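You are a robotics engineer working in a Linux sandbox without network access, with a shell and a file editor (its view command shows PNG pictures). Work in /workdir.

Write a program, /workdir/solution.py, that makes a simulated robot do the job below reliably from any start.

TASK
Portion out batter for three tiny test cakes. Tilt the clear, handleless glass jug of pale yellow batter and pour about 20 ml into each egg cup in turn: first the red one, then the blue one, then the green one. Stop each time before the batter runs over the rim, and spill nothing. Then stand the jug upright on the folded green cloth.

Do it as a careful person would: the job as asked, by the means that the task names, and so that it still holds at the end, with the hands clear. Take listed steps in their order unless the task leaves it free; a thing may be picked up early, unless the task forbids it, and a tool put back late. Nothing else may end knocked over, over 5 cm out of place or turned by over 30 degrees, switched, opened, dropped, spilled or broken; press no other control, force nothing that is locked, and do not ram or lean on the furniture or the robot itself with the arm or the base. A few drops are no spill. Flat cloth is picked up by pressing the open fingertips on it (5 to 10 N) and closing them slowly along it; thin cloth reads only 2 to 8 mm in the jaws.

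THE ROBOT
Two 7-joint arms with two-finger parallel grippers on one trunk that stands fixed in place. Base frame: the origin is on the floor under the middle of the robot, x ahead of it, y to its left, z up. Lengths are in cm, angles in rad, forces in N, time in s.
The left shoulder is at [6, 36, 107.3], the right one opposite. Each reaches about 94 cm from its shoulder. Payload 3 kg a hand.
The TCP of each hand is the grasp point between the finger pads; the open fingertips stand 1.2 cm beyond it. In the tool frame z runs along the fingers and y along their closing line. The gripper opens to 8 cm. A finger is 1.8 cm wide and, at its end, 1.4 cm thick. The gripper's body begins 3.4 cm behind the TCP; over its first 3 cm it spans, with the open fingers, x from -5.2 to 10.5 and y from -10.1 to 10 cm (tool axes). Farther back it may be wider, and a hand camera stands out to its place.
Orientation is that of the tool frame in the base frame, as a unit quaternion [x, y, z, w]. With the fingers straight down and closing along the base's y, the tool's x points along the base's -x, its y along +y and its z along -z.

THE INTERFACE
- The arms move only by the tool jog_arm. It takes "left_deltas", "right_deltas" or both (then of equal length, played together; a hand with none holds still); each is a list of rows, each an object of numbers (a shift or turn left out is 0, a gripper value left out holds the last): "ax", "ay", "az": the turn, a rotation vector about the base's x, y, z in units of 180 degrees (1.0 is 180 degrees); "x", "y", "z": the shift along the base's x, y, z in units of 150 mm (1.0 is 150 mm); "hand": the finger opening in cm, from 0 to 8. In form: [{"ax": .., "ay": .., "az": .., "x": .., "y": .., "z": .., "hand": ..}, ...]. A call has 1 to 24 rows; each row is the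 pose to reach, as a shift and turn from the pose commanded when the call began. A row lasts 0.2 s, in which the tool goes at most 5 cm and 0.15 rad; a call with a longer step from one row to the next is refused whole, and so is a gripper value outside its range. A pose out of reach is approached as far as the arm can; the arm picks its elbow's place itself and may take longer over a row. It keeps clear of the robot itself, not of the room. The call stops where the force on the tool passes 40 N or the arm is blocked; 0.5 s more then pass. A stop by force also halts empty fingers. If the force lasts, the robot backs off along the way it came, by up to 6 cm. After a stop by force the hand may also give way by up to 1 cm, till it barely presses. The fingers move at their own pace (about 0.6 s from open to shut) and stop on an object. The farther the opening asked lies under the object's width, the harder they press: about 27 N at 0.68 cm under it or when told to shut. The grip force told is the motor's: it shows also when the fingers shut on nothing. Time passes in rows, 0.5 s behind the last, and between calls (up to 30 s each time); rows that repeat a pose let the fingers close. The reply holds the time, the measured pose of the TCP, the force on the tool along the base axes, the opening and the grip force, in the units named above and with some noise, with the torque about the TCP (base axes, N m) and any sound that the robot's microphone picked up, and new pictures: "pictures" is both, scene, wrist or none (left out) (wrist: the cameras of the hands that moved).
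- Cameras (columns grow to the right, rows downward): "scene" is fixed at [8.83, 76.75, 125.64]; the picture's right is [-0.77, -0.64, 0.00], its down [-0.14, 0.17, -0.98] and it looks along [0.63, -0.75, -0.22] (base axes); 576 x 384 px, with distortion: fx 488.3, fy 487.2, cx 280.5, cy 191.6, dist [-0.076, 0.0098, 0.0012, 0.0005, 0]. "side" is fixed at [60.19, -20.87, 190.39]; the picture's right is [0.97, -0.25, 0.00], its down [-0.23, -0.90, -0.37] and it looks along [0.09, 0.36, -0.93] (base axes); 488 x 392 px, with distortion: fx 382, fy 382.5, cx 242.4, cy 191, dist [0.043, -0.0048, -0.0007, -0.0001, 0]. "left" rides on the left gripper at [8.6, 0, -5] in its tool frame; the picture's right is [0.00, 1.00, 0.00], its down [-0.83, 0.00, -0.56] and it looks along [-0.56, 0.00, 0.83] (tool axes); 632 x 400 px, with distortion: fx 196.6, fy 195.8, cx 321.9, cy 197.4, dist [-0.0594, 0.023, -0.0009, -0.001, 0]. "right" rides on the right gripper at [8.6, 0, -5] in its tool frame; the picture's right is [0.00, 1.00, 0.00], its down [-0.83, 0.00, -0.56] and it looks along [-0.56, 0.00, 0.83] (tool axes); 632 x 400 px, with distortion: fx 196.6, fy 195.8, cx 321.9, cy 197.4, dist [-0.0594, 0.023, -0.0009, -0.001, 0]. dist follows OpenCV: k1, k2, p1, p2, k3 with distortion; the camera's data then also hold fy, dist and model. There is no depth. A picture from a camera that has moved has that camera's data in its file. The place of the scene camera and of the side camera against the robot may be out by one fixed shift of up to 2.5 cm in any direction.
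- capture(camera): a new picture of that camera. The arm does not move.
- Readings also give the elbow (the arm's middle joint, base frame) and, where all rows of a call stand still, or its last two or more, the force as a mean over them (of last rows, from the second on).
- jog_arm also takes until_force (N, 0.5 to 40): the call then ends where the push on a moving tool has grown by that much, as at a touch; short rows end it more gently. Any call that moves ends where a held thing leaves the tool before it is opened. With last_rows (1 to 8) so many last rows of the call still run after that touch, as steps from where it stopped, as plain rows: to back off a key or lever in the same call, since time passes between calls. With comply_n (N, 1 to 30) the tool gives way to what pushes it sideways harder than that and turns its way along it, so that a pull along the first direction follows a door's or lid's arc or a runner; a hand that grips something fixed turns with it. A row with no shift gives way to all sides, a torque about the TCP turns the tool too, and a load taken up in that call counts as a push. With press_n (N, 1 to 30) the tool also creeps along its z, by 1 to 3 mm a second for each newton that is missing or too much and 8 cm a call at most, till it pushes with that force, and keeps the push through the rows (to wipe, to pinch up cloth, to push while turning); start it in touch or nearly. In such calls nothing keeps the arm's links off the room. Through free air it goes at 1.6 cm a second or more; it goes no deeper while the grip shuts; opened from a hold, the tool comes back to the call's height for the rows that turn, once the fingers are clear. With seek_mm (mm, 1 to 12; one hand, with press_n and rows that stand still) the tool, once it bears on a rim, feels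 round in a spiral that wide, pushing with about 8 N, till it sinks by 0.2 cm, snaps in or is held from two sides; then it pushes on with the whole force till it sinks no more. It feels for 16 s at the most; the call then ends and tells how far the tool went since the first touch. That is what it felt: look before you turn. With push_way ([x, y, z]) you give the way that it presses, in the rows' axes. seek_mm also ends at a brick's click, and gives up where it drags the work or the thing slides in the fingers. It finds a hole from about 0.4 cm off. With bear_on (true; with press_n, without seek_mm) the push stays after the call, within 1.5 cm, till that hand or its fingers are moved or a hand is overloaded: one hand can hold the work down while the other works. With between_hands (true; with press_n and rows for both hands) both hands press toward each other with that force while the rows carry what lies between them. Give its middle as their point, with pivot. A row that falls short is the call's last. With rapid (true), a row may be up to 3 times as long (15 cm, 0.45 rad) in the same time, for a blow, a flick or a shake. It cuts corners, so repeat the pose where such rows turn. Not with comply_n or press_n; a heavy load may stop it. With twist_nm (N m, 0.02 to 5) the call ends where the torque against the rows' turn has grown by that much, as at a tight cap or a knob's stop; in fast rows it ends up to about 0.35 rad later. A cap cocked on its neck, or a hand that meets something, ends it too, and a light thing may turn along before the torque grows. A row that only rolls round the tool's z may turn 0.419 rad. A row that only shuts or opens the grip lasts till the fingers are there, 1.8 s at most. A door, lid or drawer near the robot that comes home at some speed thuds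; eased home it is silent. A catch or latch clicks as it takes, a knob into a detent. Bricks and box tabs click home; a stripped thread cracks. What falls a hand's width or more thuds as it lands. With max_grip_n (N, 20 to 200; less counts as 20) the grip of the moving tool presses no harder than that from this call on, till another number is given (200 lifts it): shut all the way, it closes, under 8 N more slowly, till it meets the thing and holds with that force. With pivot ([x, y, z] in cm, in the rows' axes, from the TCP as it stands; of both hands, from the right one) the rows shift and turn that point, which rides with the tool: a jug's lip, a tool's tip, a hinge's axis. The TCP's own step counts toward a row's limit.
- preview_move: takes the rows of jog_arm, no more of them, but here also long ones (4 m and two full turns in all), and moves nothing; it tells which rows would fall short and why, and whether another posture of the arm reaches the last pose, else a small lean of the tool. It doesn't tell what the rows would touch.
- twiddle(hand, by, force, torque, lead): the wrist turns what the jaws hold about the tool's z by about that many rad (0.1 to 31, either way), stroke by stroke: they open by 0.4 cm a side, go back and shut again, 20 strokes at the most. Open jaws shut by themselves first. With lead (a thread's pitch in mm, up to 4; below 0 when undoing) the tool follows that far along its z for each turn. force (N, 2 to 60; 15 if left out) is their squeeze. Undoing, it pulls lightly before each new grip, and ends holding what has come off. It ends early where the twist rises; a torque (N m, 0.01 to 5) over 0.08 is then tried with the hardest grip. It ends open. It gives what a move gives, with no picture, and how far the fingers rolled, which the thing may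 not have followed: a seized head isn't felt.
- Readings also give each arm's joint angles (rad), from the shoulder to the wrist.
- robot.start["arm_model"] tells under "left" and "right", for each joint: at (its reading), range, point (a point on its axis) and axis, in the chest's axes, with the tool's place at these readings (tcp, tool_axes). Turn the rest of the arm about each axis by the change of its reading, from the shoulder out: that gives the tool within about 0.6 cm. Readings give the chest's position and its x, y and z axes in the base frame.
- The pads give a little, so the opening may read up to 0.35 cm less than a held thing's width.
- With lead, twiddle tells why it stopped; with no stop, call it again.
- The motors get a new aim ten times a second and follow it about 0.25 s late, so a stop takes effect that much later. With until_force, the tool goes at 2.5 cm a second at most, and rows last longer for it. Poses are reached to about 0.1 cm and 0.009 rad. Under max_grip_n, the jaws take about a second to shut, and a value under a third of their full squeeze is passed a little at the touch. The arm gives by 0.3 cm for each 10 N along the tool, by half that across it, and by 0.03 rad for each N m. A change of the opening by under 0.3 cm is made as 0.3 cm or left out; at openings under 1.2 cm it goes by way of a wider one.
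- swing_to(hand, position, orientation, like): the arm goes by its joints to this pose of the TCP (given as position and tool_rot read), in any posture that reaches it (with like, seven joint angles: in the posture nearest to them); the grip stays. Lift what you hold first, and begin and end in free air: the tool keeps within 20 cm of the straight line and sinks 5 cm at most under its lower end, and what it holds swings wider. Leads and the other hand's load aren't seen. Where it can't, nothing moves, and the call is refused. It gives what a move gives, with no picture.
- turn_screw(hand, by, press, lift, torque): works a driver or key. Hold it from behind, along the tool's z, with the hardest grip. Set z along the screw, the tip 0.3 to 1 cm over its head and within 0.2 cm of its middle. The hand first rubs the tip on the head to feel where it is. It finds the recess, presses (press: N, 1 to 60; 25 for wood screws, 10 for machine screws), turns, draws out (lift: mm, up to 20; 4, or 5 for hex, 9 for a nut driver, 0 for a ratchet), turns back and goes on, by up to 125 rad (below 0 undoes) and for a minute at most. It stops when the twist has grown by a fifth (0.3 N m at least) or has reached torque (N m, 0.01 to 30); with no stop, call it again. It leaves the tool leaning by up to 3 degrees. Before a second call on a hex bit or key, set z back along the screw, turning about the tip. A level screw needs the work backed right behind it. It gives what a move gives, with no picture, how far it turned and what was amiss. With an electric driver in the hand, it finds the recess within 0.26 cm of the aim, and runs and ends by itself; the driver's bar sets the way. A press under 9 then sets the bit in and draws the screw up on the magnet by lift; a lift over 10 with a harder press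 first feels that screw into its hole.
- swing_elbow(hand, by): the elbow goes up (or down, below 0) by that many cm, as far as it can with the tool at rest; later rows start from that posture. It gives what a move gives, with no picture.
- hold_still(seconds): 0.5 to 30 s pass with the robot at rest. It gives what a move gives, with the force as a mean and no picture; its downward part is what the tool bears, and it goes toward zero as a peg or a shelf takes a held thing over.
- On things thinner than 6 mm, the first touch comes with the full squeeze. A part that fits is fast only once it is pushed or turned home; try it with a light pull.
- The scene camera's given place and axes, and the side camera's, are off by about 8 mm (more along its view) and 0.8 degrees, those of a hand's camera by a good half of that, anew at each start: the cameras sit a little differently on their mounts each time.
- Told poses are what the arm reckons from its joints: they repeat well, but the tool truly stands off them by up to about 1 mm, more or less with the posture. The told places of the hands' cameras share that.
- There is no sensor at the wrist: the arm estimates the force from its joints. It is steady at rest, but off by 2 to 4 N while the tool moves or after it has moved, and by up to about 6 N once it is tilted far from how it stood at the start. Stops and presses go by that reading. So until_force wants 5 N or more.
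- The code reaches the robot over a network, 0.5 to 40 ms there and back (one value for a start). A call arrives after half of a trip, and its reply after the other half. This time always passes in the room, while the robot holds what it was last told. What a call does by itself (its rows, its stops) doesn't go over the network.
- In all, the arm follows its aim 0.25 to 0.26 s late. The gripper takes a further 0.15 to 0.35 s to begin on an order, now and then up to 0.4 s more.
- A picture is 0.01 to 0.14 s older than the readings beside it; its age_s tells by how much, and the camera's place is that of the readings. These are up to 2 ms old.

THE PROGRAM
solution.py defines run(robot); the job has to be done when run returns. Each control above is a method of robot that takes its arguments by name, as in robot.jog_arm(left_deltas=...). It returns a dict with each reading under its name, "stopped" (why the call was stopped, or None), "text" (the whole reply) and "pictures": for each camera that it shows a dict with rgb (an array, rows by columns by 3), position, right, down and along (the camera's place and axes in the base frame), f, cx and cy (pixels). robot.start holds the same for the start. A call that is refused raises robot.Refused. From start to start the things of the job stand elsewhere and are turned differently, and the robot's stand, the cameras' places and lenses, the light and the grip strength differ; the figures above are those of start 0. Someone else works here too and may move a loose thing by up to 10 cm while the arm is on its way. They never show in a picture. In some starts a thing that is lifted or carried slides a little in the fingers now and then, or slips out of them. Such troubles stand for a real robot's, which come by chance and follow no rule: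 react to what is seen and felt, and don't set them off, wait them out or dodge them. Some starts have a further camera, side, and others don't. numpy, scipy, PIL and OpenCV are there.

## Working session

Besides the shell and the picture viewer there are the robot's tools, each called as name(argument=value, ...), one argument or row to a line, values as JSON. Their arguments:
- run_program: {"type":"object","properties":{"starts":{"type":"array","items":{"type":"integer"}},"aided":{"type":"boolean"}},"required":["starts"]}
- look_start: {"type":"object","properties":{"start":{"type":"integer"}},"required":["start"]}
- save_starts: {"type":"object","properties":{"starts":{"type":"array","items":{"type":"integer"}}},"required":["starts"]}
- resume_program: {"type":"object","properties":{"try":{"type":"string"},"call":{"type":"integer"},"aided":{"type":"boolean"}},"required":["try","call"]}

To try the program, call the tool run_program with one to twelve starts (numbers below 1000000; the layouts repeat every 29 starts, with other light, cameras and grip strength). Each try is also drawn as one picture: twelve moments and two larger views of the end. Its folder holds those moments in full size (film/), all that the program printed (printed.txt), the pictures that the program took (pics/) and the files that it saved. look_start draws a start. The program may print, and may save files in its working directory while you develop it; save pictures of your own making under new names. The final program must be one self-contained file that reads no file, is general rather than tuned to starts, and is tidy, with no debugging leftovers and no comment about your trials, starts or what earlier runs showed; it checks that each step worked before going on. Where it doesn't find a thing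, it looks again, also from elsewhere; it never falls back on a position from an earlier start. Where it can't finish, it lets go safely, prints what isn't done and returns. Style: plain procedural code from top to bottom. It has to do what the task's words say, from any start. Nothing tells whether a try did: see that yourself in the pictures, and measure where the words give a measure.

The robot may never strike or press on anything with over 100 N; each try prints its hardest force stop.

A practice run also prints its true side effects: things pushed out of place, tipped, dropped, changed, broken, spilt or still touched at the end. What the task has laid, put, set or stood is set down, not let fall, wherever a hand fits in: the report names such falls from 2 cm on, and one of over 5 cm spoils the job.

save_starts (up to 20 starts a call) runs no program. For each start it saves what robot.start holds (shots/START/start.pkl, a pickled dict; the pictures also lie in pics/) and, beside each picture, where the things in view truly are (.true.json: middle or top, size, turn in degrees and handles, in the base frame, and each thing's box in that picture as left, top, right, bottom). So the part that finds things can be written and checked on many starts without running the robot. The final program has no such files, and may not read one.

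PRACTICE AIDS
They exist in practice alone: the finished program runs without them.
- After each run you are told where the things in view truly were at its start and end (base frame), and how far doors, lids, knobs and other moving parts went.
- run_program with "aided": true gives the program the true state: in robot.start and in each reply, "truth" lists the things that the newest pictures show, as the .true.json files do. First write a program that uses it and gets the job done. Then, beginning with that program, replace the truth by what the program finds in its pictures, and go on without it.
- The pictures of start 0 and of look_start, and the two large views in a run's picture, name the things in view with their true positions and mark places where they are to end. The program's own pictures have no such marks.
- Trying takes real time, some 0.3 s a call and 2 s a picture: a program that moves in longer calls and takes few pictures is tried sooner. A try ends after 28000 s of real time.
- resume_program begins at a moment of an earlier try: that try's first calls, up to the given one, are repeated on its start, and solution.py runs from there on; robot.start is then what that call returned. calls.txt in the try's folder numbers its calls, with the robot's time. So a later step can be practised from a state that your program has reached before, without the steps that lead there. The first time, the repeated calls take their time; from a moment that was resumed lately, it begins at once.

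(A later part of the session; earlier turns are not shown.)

run_program(
  starts=[0,1,3,4],
  aided=true,
)

```text
start 0: the program ran to its end; ended at 187 s after 88 calls; force stops 0; side effects: none; picture: runs/008_start0/film.png
truly, at the start (base frame, cm): jug of waffle batter middle [72.5, 17.4, 97.0], turned -79.0 degrees; egg cup middle [68.1, -2.8, 93.1], turned 109.0 degrees; egg cup middle [83.4, -10.3, 93.1], turned -121.0 degrees; egg cup middle [64.7, -21.2, 93.1], turned -42.0 degrees; folded cleaning cloth middle [79.2, 38.9, 91.8], turned 153.0 degrees; hob power key middle [64.4, -48.0, 91.6], slid to -0.0 (shut 0.0, open 0.2); hob minus key middle [64.4, -52.0, 91.6], slid to -0.0 (shut 0.0, open 0.2)
truly, at the end (base frame, cm): jug of waffle batter middle [72.5, 17.4, 97.0], turned -79.0 degrees; egg cup middle [68.1, -2.8, 93.1], turned 109.0 degrees; egg cup middle [83.4, -10.3, 93.1], turned -121.0 degrees; egg cup middle [64.7, -21.2, 93.1], turned -42.0 degrees; folded cleaning cloth middle [79.2, 38.9, 91.8], turned 153.0 degrees; hob power key middle [64.4, -48.0, 91.6], slid to -0.0 (shut 0.0, open 0.2); hob minus key middle [64.4, -52.0, 91.6], slid to -0.0 (shut 0.0, open 0.2); hob plus key middle [64.4, -56.0, 91.6], slid to -0.0 (shut 0.0, open 0.2); hob one zone key middle [64.4, -62.0, 91.6], slid to -0.0 (shut 0.0, open 0.2); air fryer timer dial middle [83.3, 64.5, 112.9], turned to 0.0 degrees (shut 0.0, open 270.0); hob two zone key middle [64.4, -66.0, 91.6], slid to -0.0 (shut 0.0, open 0.2); hob three zone key middle [64.4, -70.0, 91.6], slid to -0.0 (shut 0.0, open 0.2)
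truly, parts that move: hob power key slides from 0 (shut) to 2 (open) mm: -0 at the start, -0 to -0 on the way, -0 at the end; hob minus key slides from 0 (shut) to 2 (open) mm: -0 at the start, -0 to -0 on the way, -0 at the end; air fryer timer dial turns from 0 (shut) to 270 (open) degrees: 0 at the start, 0 to 0 on the way, 0 at the end; hob plus key slides from 0 (shut) to 2 (open) mm: -0 at the start, -0 to -0 on the way, -0 at the end; hob one zone key slides from 0 (shut) to 2 (open) mm: -0 at the start, -0 to -0 on the way, -0 at the end; hob two zone key slides from 0 (shut) to 2 (open) mm: -0 at the start, -0 to -0 on the way, -0 at the end; hob three zone key slides from 0 (shut) to 2 (open) mm: -0 at the start, -0 to -0 on the way, -0 at the end; top tableware drawer slides from 0 (shut) to 450 (open) mm: 0 at the start, 0 to 0 on the way, 0 at the end
'red'), {'cost': 13.0, 'heading': np.float64(81.6527667332921), 'rise': 0.0, 'watch': array([ 59.64,   6.23,  98.33, -45.  ,  24.  ])})
[74] t=156.7 plan_pour ((1, 'blue'), {'cost': np.float64(13.949372876359954), 'heading': np.float64(79.49372876359953), 'rise': 0.0, 'watch': array([ 77.38,   0.08,  98.33, -60.  ,  24.  ])})
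[74] t=156.7 plan_pour ((1, 'green'), {'cost': 13.0, 'heading': np.float64(68.11172028695967), 'rise': 0.0, 'watch': array([ 58.76,  -9.93,  98.33, -60.  ,  24.  ])})
[76] t=164.5 look ('right', 'jug', True, array([73.17, 17.34, 91.  ]))
[78] t=166.5 look ('right', 'jug', False, array([73.17, 17.34, 91.  ]))
[81] t=171.7 search {'red': [68.0, -2.1], 'blue': [83.3, -10.1], 'green': [64.7, -20.2], 'jug': [72.4, 17.8], 'cloth': [79.0, 39.0]}
[81] t=171.7 take_jug (('right', -1), None, None, array([ 54.  , -40.  , 121.  , -46.76,  20.  ]), 8.0, 0.0)
[81] t=171.7 plan_pour ((-1, 'red'), {'cost': 13.0, 'heading': np.float64(-1.3092542492279406), 'rise': 0.0, 'watch': array([  73.88,    8.15,   98.33, -120.  ,   24.  ])})
[81] t=171.7 plan_pour ((-1, 'blue'), {'cost': np.float64(15.725153500442326), 'heading': np.float64(20.543389449603183), 'rise': 0.0, 'watch': array([ 83.84,   1.86,  98.33, -65.  ,  24.  ])})
[81] t=171.7 plan_pour ((-1, 'green'), {'cost': 16.0, 'heading': np.float64(1.1058007585131815), 'rise': 0.0, 'watch': array([  68.51,   -5.85,  101.33, -105.  ,   24.  ])})
[81] t=171.7 plan_pour ((1, 'red'), {'cost': 13.0, 'heading': np.float64(81.69074575077207), 'rise': 0.0, 'watch': array([ 59.63,   6.27,  98.33, -45.  ,  24.  ])})
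[81] t=171.7 plan_pour ((1, 'blue'), {'cost': np.float64(13.954338944960318), 'heading': np.float64(79.54338944960318), 'rise': 0.0, 'watch': array([ 77.43,   0.17,  98.33, -60.  ,  24.  ])})
[81] t=171.7 plan_pour ((1, 'green'), {'cost': 13.0, 'heading': np.float64(68.10580075851318), 'rise': 0.0, 'watch': array([ 58.78,  -9.93,  98.33, -60.  ,  24.  ])})
[83] t=179.5 look ('right', 'jug', True, array([73.11, 17.34, 91.  ]))
[85] t=181.5 look ('right', 'jug', False, array([73.11, 17.34, 91.  ]))
[88] t=186.7 search {'red': [68.0, -2.1], 'blue': [83.3, -10.1], 'green': [64.7, -20.2], 'jug': [72.4, 17.8], 'cloth': [79.0, 39.0]}
[88] t=186.7 take_jug (('right', -1), None, None, array([ 54.  , -40.  , 121.  , -46.76,  20.  ]), 8.0, 0.1)
Stopped, because the red cup could not be filled. Not done: filling the red cup, filling the blue cup, filling the green cup, standing the jug on the cloth.
end 88 186.7

start 1: the program ran to its end; ended at 171 s after 192 calls; force stops 0; side effects: none; picture: runs/008_start1/film.png
truly, at the start (base frame, cm): jug of waffle batter middle [71.2, -7.3, 97.0], turned -155.0 degrees; egg cup middle [62.9, -18.5, 93.1], turned 154.0 degrees; egg cup middle [83.5, -27.4, 93.1], turned 37.0 degrees; egg cup middle [61.7, -37.2, 93.1], turned -160.0 degrees; folded cleaning cloth middle [78.2, 41.3, 91.8], turned 78.0 degrees; hob power key middle [64.4, -58.0, 91.6], slid to -0.0 (shut 0.0, open 0.2)
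truly, at the end (base frame, cm): jug of waffle batter middle [63.8, -4.0, 97.0], turned -139.0 degrees; egg cup middle [62.9, -18.5, 93.1], turned 154.0 degrees; egg cup middle [83.5, -27.4, 93.1], turned 37.0 degrees; egg cup middle [61.7, -37.2, 93.1], turned -160.0 degrees; folded cleaning cloth middle [78.2, 41.3, 91.8], turned 78.0 degrees; air fryer timer dial middle [83.3, 54.5, 112.9], turned to 0.0 degrees (shut 0.0, open 270.0); hob power key middle [64.4, -58.0, 91.6], slid to -0.0 (shut 0.0, open 0.2); hob minus key middle [64.4, -62.0, 91.6], slid to -0.0 (shut 0.0, open 0.2); air fryer temperature dial middle [83.3, 63.5, 112.9], turned to 0.0 degrees (shut 0.0, open 270.0); hob plus key middle [64.4, -66.0, 91.6], slid to -0.0 (shut 0.0, open 0.2); hob one zone key middle [64.4, -72.0, 91.6], slid to -0.0 (shut 0.0, open 0.2)
truly, parts that move: hob power key slides from 0 (shut) to 2 (open) mm: -0 at the start, -0 to -0 on the way, -0 at the end; air fryer timer dial turns from 0 (shut) to 270 (open) degrees: 0 at the start, 0 to 0 on the way, 0 at the end; air fryer temperature dial turns from 0 (shut) to 270 (open) degrees: 0 at the start, 0 to 0 on the way, 0 at the end; hob minus key slides from 0 (shut) to 2 (open) mm: -0 at the start, -0 to -0 on the way, -0 at the end; hob plus key slides from 0 (shut) to 2 (open) mm: -0 at the start, -0 to -0 on the way, -0 at the end; hob one zone key slides from 0 (shut) to 2 (open) mm: -0 at the start, -0 to -0 on the way, -0 at the end; top tableware drawer slides from 0 (shut) to 450 (open) mm: 0 at the start, 0 to 0 on the way, 0 at the end; top hob drawer slides from 0 (shut) to 450 (open) mm: 0 at the start, 0 to 0 on the way, 0 at the end
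)
[141] t=103.1 look ('left', 'blue', True, array([ 83.5 , -27.46,  91.  ]))
[141] t=103.1 cup_level blue 3.26 22.5 ml  tilt 28.0 28.0
The blue cup holds about 23 ml.
[142] t=108.2 plan_pour ((-1, 'green'), {'cost': 16.0, 'heading': np.float64(0.24771755530107464), 'rise': 0.0, 'watch': array([  65.34,  -23.38,  101.33, -105.  ,   24.  ])})
[145] t=116.8 look ('left', 'green', True, array([ 61.97, -37.33,  91.  ]))
[145] t=116.8 cup_level green 0.00 0.0 ml  tilt 28.0 28.3
[148] t=122.5 cup_level green 0.00 0.0 ml  tilt 55.0 55.0
[150] t=123.3 cup_level green 0.00 0.0 ml  tilt 55.3 55.0
[152] t=124.1 cup_level green 0.00 0.0 ml  tilt 55.6 55.7
[154] t=124.9 cup_level green 0.00 0.0 ml  tilt 55.9 55.7
[156] t=125.7 cup_level green 0.00 0.0 ml  tilt 56.2 56.1
[158] t=126.5 cup_level green 0.00 0.0 ml  tilt 56.5 56.7
[160] t=127.3 cup_level green 0.00 0.0 ml  tilt 56.8 56.6
[162] t=128.1 cup_level green 0.00 0.0 ml  tilt 57.1 57.0
[164] t=128.9 cup_level green 1.08 5.4 ml  tilt 57.4 57.7
[165] t=128.9 cup_level green 1.36 7.3 ml  tilt 57.4 57.7
[166] t=128.9 cup_level green 1.84 10.7 ml  tilt 57.4 57.7
[167] t=128.9 cup_level green 2.05 12.1 ml  tilt 57.4 57.7
[168] t=128.9 cup_level green 2.26 13.8 ml  tilt 57.4 57.7
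[169] t=128.9 cup_level green 2.27 13.8 ml  tilt 57.4 57.7
[170] t=128.9 cup_level green 2.48 15.5 ml  tilt 57.4 57.7
[171] t=128.9 cup_level green 2.62 16.7 ml  tilt 57.4 57.7
[172] t=128.9 cup_level green 2.54 16.1 ml  tilt 57.4 57.7
[173] t=128.9 cup_level green 2.62 16.7 ml  tilt 57.4 57.7
[174] t=128.9 cup_level green 2.64 16.9 ml  tilt 57.4 57.7
[175] t=128.9 cup_level green 2.73 17.6 ml  tilt 57.4 57.7
[176] t=128.9 cup_level green 2.74 17.7 ml  tilt 57.4 57.7
[177] t=128.9 cup_level green 4.30 34.6 ml  tilt 57.4 57.7
[180] t=138.4 pour ('green', np.True_, np.float64(55.94149940664162))
[181] t=138.4 look ('left', 'green', True, array([ 61.99, -37.31,  91.  ]))
[181] t=138.4 cup_level green 4.30 34.6 ml  tilt 28.0 28.2
The green cup holds about 35 ml.
[184] t=148.4 look ('left', None, False, None)
  [186] STOP stopped in row 11 (right hand): the force on the tool changed by as much as was asked; the [[-3.4, 2.7, 0.7], [-0.7, -0.6, -5.9]] [[53.99, 39.98, 120.98], [63.02, -3.85, 96.95]]
  T[188] jug [63.8 -4.  97. ] -139.0 0 t 156.0
[188] t=156.0 leave_jug ((array([63.99, -4.  , 91.  ]), np.float64(-12.116259324955124)), None)
Stopped, because the left arm did not get to its pose: None. Not done: standing the jug on the cloth.
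end 192 170.8

start 3: the program ran to its end; ended at 262 s after 311 calls; force stops 0; side effects: none; picture: runs/008_start3/film.png
truly, at the start (base frame, cm): jug of waffle batter middle [71.8, 6.9, 97.0], turned -38.0 degrees; egg cup middle [68.8, -3.8, 93.1], turned -143.0 degrees; egg cup middle [82.1, -12.0, 93.1], turned -129.0 degrees; egg cup middle [62.8, -27.0, 93.1], turned -131.0 degrees; folded cleaning cloth middle [72.1, 26.3, 91.8], turned 134.0 degrees; hob power key middle [64.4, -48.0, 91.6], slid to -0.0 (shut 0.0, open 0.2); hob minus key middle [64.4, -52.0, 91.6], slid to -0.0 (shut 0.0, open 0.2); hob plus key middle [64.4, -56.0, 91.6], slid to -0.0 (shut 0.0, open 0.2)
truly, at the end (base frame, cm): jug of waffle batter middle [66.1, -16.4, 97.0], turned -22.0 degrees; egg cup middle [68.8, -3.8, 93.1], turned -143.0 degrees; egg cup middle [82.1, -12.0, 93.1], turned -129.0 degrees; egg cup middle [62.9, -27.0, 93.1], turned -131.0 degrees; folded cleaning cloth middle [72.1, 26.3, 91.8], turned 134.0 degrees; hob power key middle [64.4, -48.0, 91.6], slid to -0.0 (shut 0.0, open 0.2); hob minus key middle [64.4, -52.0, 91.6], slid to -0.0 (shut 0.0, open 0.2); hob plus key middle [64.4, -56.0, 91.6], slid to -0.0 (shut 0.0, open 0.2); hob one zone key middle [64.4, -62.0, 91.6], slid to -0.0 (shut 0.0, open 0.2); air fryer timer dial middle [83.3, 64.5, 112.9], turned to 0.0 degrees (shut 0.0, open 270.0); hob two zone key middle [64.4, -66.0, 91.6], slid to -0.0 (shut 0.0, open 0.2); hob three zone key middle [64.4, -70.0, 91.6], slid to -0.0 (shut 0.0, open 0.2)
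truly, parts that move: hob power key slides from 0 (shut) to 2 (open) mm: -0 at the start, -0 to -0 on the way, -0 at the end; hob minus key slides from 0 (shut) to 2 (open) mm: -0 at the start, -0 to -0 on the way, -0 at the end; hob plus key slides from 0 (shut) to 2 (open) mm: -0 at the start, -0 to -0 on the way, -0 at the end; air fryer timer dial turns from 0 (shut) to 270 (open) degrees: 0 at the start, 0 to 0 on the way, 0 at the end; hob one zone key slides from 0 (shut) to 2 (open) mm: -0 at the start, -0 to -0 on the way, -0 at the end; hob two zone key slides from 0 (shut) to 2 (open) mm: -0 at the start, -0 to -0 on the way, -0 at the end; hob three zone key slides from 0 (shut) to 2 (open) mm: -0 at the start, -0 to -0 on the way, -0 at the end; top tableware drawer slides from 0 (shut) to 450 (open) mm: 0 at the start, 0 to 0 on the way, 0 at the end
.   93.1] -129.0 0 t 244.8
  T[299] egg-16 [ 62.9 -27.   93.1] -131.0 0 t 244.8
[299] t=244.8 look ('right', 'cloth', False, array([72.5, 27. , 91. ]))
  T[300] egg-16 [ 82.1 -12.   93.1] -129.0 0 t 244.8
  T[300] egg-16 [ 62.9 -27.   93.1] -131.0 0 t 244.8
[300] t=244.8 search {'red': [69.0, -3.7], 'blue': [82.4, -11.8], 'green': [63.1, -26.9], 'jug': [72.3, 6.5], 'cloth': [72.5, 27.0]}
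  T[301] egg-16 [ 82.1 -12.   93.1] -129.0 0 t 246.1
  T[301] egg-16 [ 62.9 -27.   93.1] -131.0 0 t 246.1
  T[302] egg-16 [ 82.1 -12.   93.1] -129.0 0 t 246.1
  T[302] egg-16 [ 62.9 -27.   93.1] -131.0 0 t 246.1
[302] t=246.1 look ('right', 'cloth', False, array([72.5, 27. , 91. ]))
  T[303] egg-16 [ 82.1 -12.   93.1] -129.0 0 t 246.1
  T[303] egg-16 [ 62.9 -27.   93.1] -131.0 0 t 246.1
[303] t=246.1 search {'red': [69.0, -3.7], 'blue': [82.4, -11.8], 'green': [63.1, -26.9], 'jug': [72.3, 6.5], 'cloth': [72.5, 27.0]}
  T[304] egg-16 [ 82.1 -12.   93.1] -129.0 0 t 247.3
  T[304] egg-16 [ 62.9 -27.   93.1] -131.0 0 t 247.3
  T[305] egg-16 [ 82.1 -12.   93.1] -129.0 0 t 247.3
  T[305] egg-16 [ 62.9 -27.   93.1] -131.0 0 t 247.3
[305] t=247.3 look ('right', 'cloth', False, array([72.5, 27. , 91. ]))
  T[306] egg-16 [ 82.1 -12.   93.1] -129.0 0 t 247.3
  T[306] egg-16 [ 62.9 -27.   93.1] -131.0 0 t 247.3
[306] t=247.3 search {'red': [69.0, -3.7], 'blue': [82.4, -11.8], 'green': [63.1, -26.9], 'jug': [72.3, 6.5], 'cloth': [72.5, 27.0]}
Stopped, because the jug could not be stood on the cloth. Not done: standing the jug on the cloth.
  T[307] egg-16 [ 82.1 -12.   93.1] -129.0 0 t 252.8
  T[307] egg-16 [ 62.9 -27.   93.1] -131.0 0 t 252.8
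  T[308] in hand [-1.06  0.03  1.81  0.99] w 7.58 yaw-heading 0.5059784430163745
  T[308] egg-16 [ 82.1 -12.   93.1] -129.0 0 t 254.5
  T[308] egg-16 [ 62.9 -27.   93.1] -131.0 0 t 254.5
  [308] STOP stopped in row 6 (right hand): the force on the tool changed by as much as was asked; the  [[2.9, -0.2, 2.2], [-1.6, -1.3, -2.0]] [[54.0, 40.02, 120.96], [64.34, -15.68, 98.16]]
  T[309] egg-16 [ 82.1 -12.   93.1] -129.0 0 t 256.2
  T[309] egg-16 [ 62.9 -27.   93.1] -131.0 0 t 256.2
  T[310] jug [ 66.1 -16.4  97. ] -22.0 0 t 258.4
  T[310] egg-16 [ 82.1 -12.   93.1] -129.0 0 t 258.4
  T[310] egg-16 [ 62.9 -27.   93.1] -131.0 0 t 258.4
[310] t=258.4 leave_jug ((array([ 65.12, -16.  ,  91.  ]), np.float64(-22.310617514724083)), None)
  T[311] egg-16 [ 82.1 -12.   93.1] -129.0 0 t 261.5
  T[311] egg-16 [ 62.9 -27.   93.1] -131.0 0 t 261.5
end 311 261.5

start 4: the program ran to its end; ended at 206 s after 226 calls; force stops 0; side effects: batter jug is still touched; picture: runs/008_start4/film.png
truly, at the start (base frame, cm): jug of waffle batter middle [71.5, 1.0, 97.0], turned -10.0 degrees; egg cup middle [61.5, 3.9, 93.1], turned 165.0 degrees; egg cup middle [84.0, -21.0, 93.1], turned 90.0 degrees; egg cup middle [70.9, -32.5, 93.1], turned 100.0 degrees; folded cleaning cloth middle [77.9, 36.3, 91.8], turned 31.0 degrees; hob power key middle [64.4, -53.0, 91.6], slid to -0.0 (shut 0.0, open 0.2)
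truly, at the end (base frame, cm): jug of waffle batter middle [66.2, -9.3, 99.4], turned -62.0 degrees; egg cup middle [61.3, 4.3, 93.1], turned 169.0 degrees; egg cup middle [84.0, -21.0, 93.1], turned 90.0 degrees; egg cup middle [70.9, -32.5, 93.1], turned 100.0 degrees; folded cleaning cloth middle [77.9, 36.3, 91.8], turned 31.0 degrees; hob power key middle [64.4, -53.0, 91.6], slid to -0.0 (shut 0.0, open 0.2); hob minus key middle [64.4, -57.0, 91.6], slid to -0.0 (shut 0.0, open 0.2); top tableware drawer middle [81.8, 11.8, 77.4], slid to 0.0 (shut 0.0, open 45.0); kitchen roll middle [103.0, 15.0, 102.5], turned -90.0 degrees
truly, parts that move: hob power key slides from 0 (shut) to 2 (open) mm: -0 at the start, -0 to -0 on the way, -0 at the end; air fryer timer dial turns from 0 (shut) to 270 (open) degrees: 0 at the start, 0 to 0 on the way, 0 at the end; air fryer temperature dial turns from 0 (shut) to 270 (open) degrees: 0 at the start, 0 to 0 on the way, 0 at the end; hob minus key slides from 0 (shut) to 2 (open) mm: -0 at the start, -0 to -0 on the way, -0 at the end; hob plus key slides from 0 (shut) to 2 (open) mm: -0 at the start, -0 to -0 on the way, -0 at the end; hob one zone key slides from 0 (shut) to 2 (open) mm: -0 at the start, -0 to -0 on the way, -0 at the end; hob two zone key slides from 0 (shut) to 2 (open) mm: -0 at the start, -0 to -0 on the way, -0 at the end; top tableware drawer slides from 0 (shut) to 450 (open) mm: 0 at the start, 0 to 0 on the way, 0 at the end
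194] t=143.6 camera_mount (array([-0.26, -0.4 ,  1.18,  0.54, -0.39, -0.32]), np.float64(0.875))
[194] t=143.6 cup_level green 2.91 19.2 ml  tilt 59.3 59.3
[195] t=143.6 camera_mount (array([-0.26, -0.44,  1.17,  0.46, -0.34, -0.5 ]), np.float64(0.875))
[195] t=143.6 cup_level green 2.89 19.0 ml  tilt 59.3 59.3
[196] t=143.6 camera_mount (array([-0.26, -0.42,  1.18,  0.48, -0.39, -0.43]), np.float64(0.875))
[196] t=143.6 cup_level green 2.91 19.2 ml  tilt 59.3 59.3
[197] t=143.6 camera_mount (array([-0.26, -0.43,  1.18,  0.47, -0.38, -0.44]), np.float64(0.875))
[197] t=143.6 cup_level green 2.99 19.9 ml  tilt 59.3 59.3
[200] t=151.5 pour ('green', np.True_, np.float64(57.755707656711714))
[201] t=151.5 camera_mount (array([-0.26, -0.41,  1.18,  0.52, -0.36, -0.35]), np.float64(0.875))
[201] t=151.5 look ('left', 'green', True, array([ 70.82, -32.62,  91.  ]))
[201] t=151.5 cup_level green 3.06 20.6 ml  tilt 28.0 28.1
The green cup holds about 21 ml.
[204] t=160.1 camera_mount (array([-0.25, -0.4 ,  1.19,  0.55, -0.48, -0.31]), np.float64(0.875))
[204] t=160.1 look ('left', None, False, None)
  [206] STOP stopped in row 12 (right hand): the force on the tool changed by as much as was asked; the [[-1.8, -0.1, 0.3], [0.3, 1.6, -2.9]] [[53.98, 39.99, 120.96], [62.78, -20.82, 96.87]]
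  T[208] jug [ 63.5 -20.2  97. ] -64.0 0 t 168.4
[208] t=168.4 leave_jug ((array([ 63.46, -20.  ,  91.  ]), np.float64(46.55272024090935)), None)
[212] t=180.7 camera_mount (array([-0.26, -0.45,  1.18,  0.42, -0.44, -0.53]), np.float64(0.875))
[212] t=180.7 look ('left', 'jug', True, array([ 63.27, -20.28,  91.  ]))
[214] t=182.8 camera_mount (array([-0.26, -0.42,  1.18,  0.5 , -0.4 , -0.42]), np.float64(0.875))
[214] t=182.8 look ('left', 'jug', True, array([ 63.49, -20.22,  91.  ]))
  T[218] jug [ 63.8 -20.3  97. ] -63.0 0 t 189.7
  T[219] jug [ 63.8 -20.3  98. ] -63.0 0 t 190.6
[219] t=190.6 take_jug (('left', -1), ('left', -1), np.float64(6.433779072229014), array([ 62.99, -20.19,  97.9 ,  -3.28,  12.  ]), 7.75, 42.3)
  T[220] in hand [-3.79 -0.01  0.88  2.71] w 7.92 yaw-heading 5.978542207066397
  T[220] egg21 [61.3  4.3 93.1] 169.0 0 t 196.0
[222] t=197.1 look ('left', 'cloth', True, array([79. , 36.5, 91. ]))
[224] t=198.4 look ('left', 'cloth', True, array([79.5, 37. , 91. ]))
Stopped, because the left arm did not get to its pose: None. Not done: standing the jug on the cloth.
The hands could not be cleared, because the left arm did not get to its pose: None.
end 226 206.3
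```

```bash
cd /workdir; wc -l src/*; cat src/a_head.py src/b_arm.py src/c_plan.py
```

```text
   50 src/a_head.py
  140 src/b_arm.py
  112 src/c_plan.py
  213 src/d_see.py
  120 src/e_move.py
  230 src/f_job.py
   61 src/z_dev.py
  926 total
"""Pour 20 ml of batter into each of three egg cups and stand the jug on the cloth.

The right hand takes the jug from the side and tips it forward over each cup, while
the left hand's camera watches the level rise. Where the right arm cannot get at the
jug or the cloth, the left arm carries the jug for that stretch.
Lengths are in cm, angles in degrees, volumes in ml.
"""
import time

import cv2
import numpy as np
from scipy.optimize import least_squares
from scipy.spatial.transform import Rotation

TOP = 91.0                                  # height of the worktop
UP = np.array([0.0, 0.0, 1.0])
RIGHT_SHOULDER = np.array([6.0, -36.0])
HANDS = ("left", "right")
CUPS = ("red", "blue", "green")
PORTION = 20.0

CUP_HEIGHT, CUP_RADIUS = 4.3, 2.27
CUP_FOOT, CUP_RIM = (0.1, 1.85), (4.2, 2.3)  # height and radius of its outline's two rings
CUP_INSIDE = np.array([[0.35, 1.55], [1.7, 1.47], [3.0, 1.7], [4.3, 2.05]])
JUG_HEIGHT, JUG_RADIUS = 12.0, 4.05
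BATTER_RADIUS, JUG_TAPER = 3.5, 0.045       # the batter at the jug's foot; widening per cm
CLOTH_HEIGHT, CLOTH_RADIUS = 1.7, 8.5

GRIP_HEIGHT = 5.9                           # the tapered jug fits the jaws only low down
GRIP_PITCH = 12.0                           # lifts the hand's body over the cups
GRIP_DEPTH = 0.95                           # the jug's axis beyond the TCP when it meets the palm
STAND_OFF = 5.8                             # from here back the fingers clear the jug
CARRY_TILT = 28.0                           # well short of the tilt at which batter runs
STEEPEST = 68.0
LIP_PAST = 0.7                              # the stream clings and falls this far behind the lip
OVER_CUPS, OVER_JUG = 6.0, 13.5             # lifts that take the jug or a hand over things
NUDGE = 0.45                                # the palm pushes the jug this far to seat it
STOP_LEAD = 0.8                             # seconds for which batter still comes after a stop
OFF_COURSE = np.array([0.6, 0.6, 0.6, 2.5, 2.5])
CAMERA = np.array([8.62, 0.0, -5.14])         # hand camera in the tool frame
CAMERA_AXES = np.array([[0, 1, 0], [-0.8267, 0, -0.5626], [-0.5626, 0, 0.8267]])
FINGER_EDGES = (((6.71, -3.25), (6.71, -2.3)), ((6.71, -2.3), (5.62, -0.68)),   # tool y and z
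                ((5.47, -0.65), (5.44, 0.9)), ((5.44, 0.9), (4.95, 0.9)),
                ((4.95, 0.9), (4.97, -0.65)))


class GiveUp(Exception):
    """The job cannot be carried on."""


# ---------------------------------------------------------------- arm geometry
# A pose is x, y, z of the TCP, the fingers' heading and their pitch below level.

def way(heading):
    """Level unit vector."""
    return np.array([np.cos(np.radians(heading)), np.sin(np.radians(heading)), 0.0])


def bearing(vector):
    return np.degrees(np.arctan2(vector[1], vector[0]))


def apart(place, other):
    return np.linalg.norm(place[:2] - other[:2])


def turn(rotvec):
    return cv2.Rodrigues(np.asarray(rotvec, float))[0]


def turn_between(start, end):
    return Rotation.from_matrix(end @ start.T).as_rotvec()


def tool_axes(heading, pitch):
    """Tool orientation with the camera on top and the fingers pitched down from level."""
    ahead, sin, cos = way(heading), np.sin(np.radians(pitch)), np.cos(np.radians(pitch))
    x, z = ahead * sin + UP * cos, ahead * cos - UP * sin
    return np.column_stack([x, np.cross(z, x), z])


def arm_model(start, hand):
    told = start["arm_model"][hand]
    chest, axes = np.array(start["chest position"]), np.array(start["chest axes"])
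    spins = np.array(told["axis"]) @ axes
    return {"hand": hand, "side": 1 if hand == "right" else -1,
            "at": np.array(told["at"]), "range": np.array(told["range"]).T,
            "points": np.array(told["point"]) @ axes + chest,
            "spins": spins / np.linalg.norm(spins, axis=1, keepdims=True),
            "tcp": np.array(told["tcp"]) @ axes + chest,
            "axes": (np.array(told["tool_axes"]) @ axes).T}


def forward(arm, joints):
    """TCP, tool axes, and each joint's point and axis."""
    rot, shift, points, spins = np.eye(3), np.zeros(3), [], []
    for point, spin, angle in zip(arm["points"], arm["spins"], joints - arm["at"]):
        points.append(rot @ point + shift)
        spins.append(rot @ spin)
        step = turn(spins[-1] * angle)
        rot, shift = step @ rot, step @ (shift - points[-1]) + points[-1]
    return rot @ arm["tcp"] + shift, rot @ arm["axes"], np.array(points), np.array(spins)


def outward(arm, place):
    """Heading from the shoulder to a place."""
    return bearing(place - arm["points"][0])


def posture(arm, pose, bend):
    """Joint angles for a pose, or None. bend is +1 with the wrist on the arm's outer side
    and -1 with it on the inner side; a hand that holds the jug cannot change between them."""
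    place, axes = pose[:3], tool_axes(*pose[3:])
    roll = np.interp(pose[4], [0, 70], [2.1, 0.8])
    joints = np.array([np.radians(outward(arm, place)) * arm["side"], 0.5, 0.0, 1.7,
                       bend * roll, 0.9, bend * (2.7 - roll)])
    low, high = arm["range"] + [[0.1], [-0.1]]
    low[3] = 0.65                           # keeps the elbow from locking straight
    for _ in range(30):
        tcp, tool, points, spins = forward(arm, joints)
        error = np.r_[(place - tcp) / 30, turn_between(tool, axes)]
        if np.abs(error).max() < 2e-3:
            return joints if abs(joints[2]) < 0.6 else None
        jacobian = np.vstack([np.cross(spins, tcp - points).T / 30, spins.T])
        jacobian[:, 2] *= 0.6
        step = jacobian.T @ np.linalg.solve(jacobian @ jacobian.T + 0.002 * np.eye(6), error)
        step[2] *= 0.6
        joints = np.clip(joints + step * min(1, 0.5 / np.abs(step).max()), low, high)
    return None


HAND_BALLS = np.array(
    [[0, y, z, radius] for y in (-7.8, -4.5, 4.5, 7.8) for z, radius in ((-5.2, 1.9), (-8.2, 2.55))]
    + [[0, y, z, 1.1] for y in (-4.7, -5.6, 4.7, 5.6) for z in (0.2, -2.3)]
    + [[-3.2, y, z, 2.0] for y in (-1.5, 1.5) for z in (-5.5, -7.5)]
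    + [[0, 0, z, 4.6] for z in (-13, -17.5, -22)] + [[8.6, 0, -5.5, 2.3], [0, 6.5, -13, 3.0]])


def arm_balls(arm, joints):
    """Hand, wrist and forearm as rows of x, y, z, radius."""
    tcp, tool, points, spins = forward(arm, joints)
    wrist, elbow = points[4], points[3]
    back = spins[4] * np.sign(spins[4] @ (elbow - wrist))
    links = [[*(wrist + back * along + spins[5] * aside), radius] for along, aside, radius in
             ((0, 0, 5.2), (0, 7.5, 4.5), (7, 8, 3.5), (14, 6, 4), (22, 1, 6), (30, 0, 6))]
    return np.vstack([np.c_[tcp + HAND_BALLS[:, :3] @ tool.T, HAND_BALLS[:, 3]],
                      links, [*elbow, 7]])


def jug_balls(pose):
    """The held jug as rows of x, y, z, radius."""
    angles = np.radians(np.arange(0, 360, 30))
    local = [[x - GRIP_HEIGHT, radius * np.sin(a), GRIP_DEPTH + radius * np.cos(a)]
             for x, radius in ((0.6, 3.2), (2.5, 3.3), (4.5, 3.4), (7, 3.5), (11.4, 3.6))
             for a in angles]
    axes = tool_axes(pose[3], pose[4] - GRIP_PITCH)
    return np.c_[pose[:3] + local @ axes.T, np.full(len(local), 0.6)]


def gap_to_things(balls, things, skip=()):
    """Least distance from the balls to the things on the worktop, taken as upright drums."""
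    least = 99.0
    for name, place in things.items():
        if name not in skip:
            radius, height = {"jug": (JUG_RADIUS + 0.2, JUG_HEIGHT),
                              "cloth": (CLOTH_RADIUS, CLOTH_HEIGHT)
                              }.get(name, (CUP_RADIUS, CUP_HEIGHT))
            aside = np.linalg.norm(balls[:, :2] - place[:2], axis=1) - radius
            above = balls[:, 2] - place[2] - height
            gaps = np.hypot(np.maximum(aside, 0), np.maximum(above, 0)) - balls[:, 3]
            least = min(least, gaps.min())
    return least


def gap_to_room(balls, things):
    """Least distance to the kitchen's clutter, which may stand anywhere behind the job's
    things or beside them to the left; negative if the wrist would touch the worktop."""
    places = np.array(list(things.values()))
    behind = places[:, 0].max() + 10 - balls[:, 0]
    beside = np.maximum(places[:, 1].max() + 12 - balls[:, 1], places[:, 0].min() + 8 - balls[:, 0])
    if (balls[:, 2] - balls[:, 3]).min() < TOP + 0.5:
        return -1.0
    return (np.minimum(behind, beside) - balls[:, 3]).min()


def gap_between(balls, others):
    distances = np.linalg.norm(balls[:, None, :3] - others[None, :, :3], axis=2)
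    return (distances - balls[:, None, 3] - others[None, :, 3]).min()


# ---------------------------------------------------------------- choosing poses

def park_pose(arm, bend):
    place = np.array([54.0, -40.0 * arm["side"], TOP + 30])
    return np.r_[place, outward(arm, place) + 42 * arm["side"] * bend, 20.0]


def grip_pose(foot, heading, back=GRIP_DEPTH, rise=0.0):
    """The hand at a jug that stands at foot."""
    return np.r_[foot - way(heading) * back + UP * (GRIP_HEIGHT + rise), heading, GRIP_PITCH]


def plan_grip(arm, bend, foot, things):
    """Best way to take or leave the jug at foot, as (score, heading), or None."""
    choices = []
    skip = ("jug", "cloth") if foot[2] > TOP + 0.5 else ("jug",)
    for slant in range(26, 80, 5):
        heading = outward(arm, foot) + arm["side"] * bend * slant
        gap = 3.0
        for back in (GRIP_DEPTH - 0.6, 3.0, STAND_OFF):
            joints = posture(arm, grip_pose(foot, heading, back), bend)
            if joints is None or abs(joints[4]) > 2.65:
                break
            balls = arm_balls(arm, joints)
            gap = min(gap, gap_to_things(balls, things, skip),
                      gap_to_room(balls, {**things, "spot": foot}))
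            if gap < 0.5:
                break
        else:
            choices.append((gap - 0.02 * abs(slant - 42), heading))
    return max(choices, default=None)


def pour_pose(cup, heading, tilt, rise):
    """The hand with the jug's lip over the cup, as low as the jug's foot allows."""
    height = max(JUG_HEIGHT * np.cos(np.radians(tilt)) + 0.7, CUP_HEIGHT + 2.0) + rise
    lip = tool_axes(heading, tilt) @ [JUG_HEIGHT - GRIP_HEIGHT, 0, GRIP_DEPTH + JUG_RADIUS]
    return np.r_[cup + way(heading) * LIP_PAST + UP * height - lip, heading, tilt + GRIP_PITCH]


def watch_choices(arm, cup, things):
    """Poses from which the left camera looks into a cup, as (cost, pose, side, balls): side
    is the camera's bearing from the cup, and the balls cover the arm on its way there."""
    choices = []
    for side in range(60, 151, 15):
        for distance in (13, 16, 19, 22, 26):
            for heading in (side - 180, side - 155):
                camera = cup + way(side) * distance + UP * (CUP_HEIGHT + distance)
                pose = np.r_[camera - tool_axes(heading, 24) @ CAMERA, heading, 24]
                if outward(arm, pose[:3]) - heading < 15:
                    continue
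                postures = [posture(arm, pose + [0, 0, rise, 0, 0], 1) for rise in (0, 8)]
                if any(joints is None for joints in postures):
                    continue
                balls = np.vstack([arm_balls(arm, joints) for joints in postures])
                if gap_to_things(balls, things, ("jug",)) > 2.5 and gap_to_room(balls, things) > 0:
                    choices.append((distance + (heading > side - 180), pose, side, balls))
    return choices


def plan_pour(arms, bend, name, things):
    """Heading and extra height of the jug and the watching pose for one cup, or None."""
    arm, cup = arms["right"], things[name]
    watches = watch_choices(arms["left"], cup, things)
    best = None
    for rise in (0.0, 1.5, 3.0, 4.5):
        for slant in (range(45, 101, 8) if bend > 0 else range(-70, 11, 8)):
            heading = outward(arm, cup) + slant
            poses = [pour_pose(cup, heading, tilt, height) for tilt, height in
                     ((CARRY_TILT, OVER_CUPS), (45, rise), (55, rise), (STEEPEST, rise))]
            jug = np.vstack([jug_balls(pose) for pose in poses])
            gap = gap_to_things(jug, things, ("jug", name))
            postures = [posture(arm, pose, bend) for pose in poses] if gap > 0.9 else [None]
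            if any(joints is None for joints in postures):
                continue
            balls = np.vstack([arm_balls(arm, joints) for joints in postures])
            if gap_to_room(balls, things) < 0 or gap_to_things(balls, things, ("jug",)) < 0.9:
                continue
            balls = np.vstack([balls, jug[::3]])
            for cost, pose, side, watcher in watches:
                facing = side - heading             # 0 from the front, 90 from the jug's side
                room = gap_between(balls, watcher)
                cost += (0.15 * max(0, facing - 75) + 0.1 * max(0, 50 - facing)
                         + 3 * max(0, 2.5 - gap) + max(0, 6 - room) + 6 * rise)
                if facing < 115 and room > 3.5 and (best is None or cost < best["cost"]):
                    best = {"cost": cost, "heading": heading, "rise": rise, "watch": pose}
        if best:
            return best
    return None


def plan_spot(arms, giver, takers, things):
    """A free place on the worktop where giver can leave the jug and one of takers get it.
    Each of these is a hand and its bend."""
    places = np.array(list(things.values()))
    best = (0.0, None)
    for x in np.arange(places[:, 0].min() + 2, places[:, 0].max(), 4):
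        for y in np.arange(max(places[:, 1].min(), -20), min(places[:, 1].max(), 25), 4):
            spot = np.array([x, y, TOP])
            room = gap_to_things(np.array([[*spot, JUG_RADIUS]]), things, ("jug",))
            given = room > 2.5 and plan_grip(arms[giver[0]], giver[1], spot, things)
            if not given or min(room - 2, given[0]) <= best[0]:
                continue
            for hand, bend in takers:
                taken = plan_grip(arms[hand], bend, spot, things)
                if taken and min(room - 2, given[0], taken[0]) > best[0]:
                    best = (min(room - 2, given[0], taken[0]), spot)
            if best[0] > 2.5:
                return best[1]
    return best[1]
```

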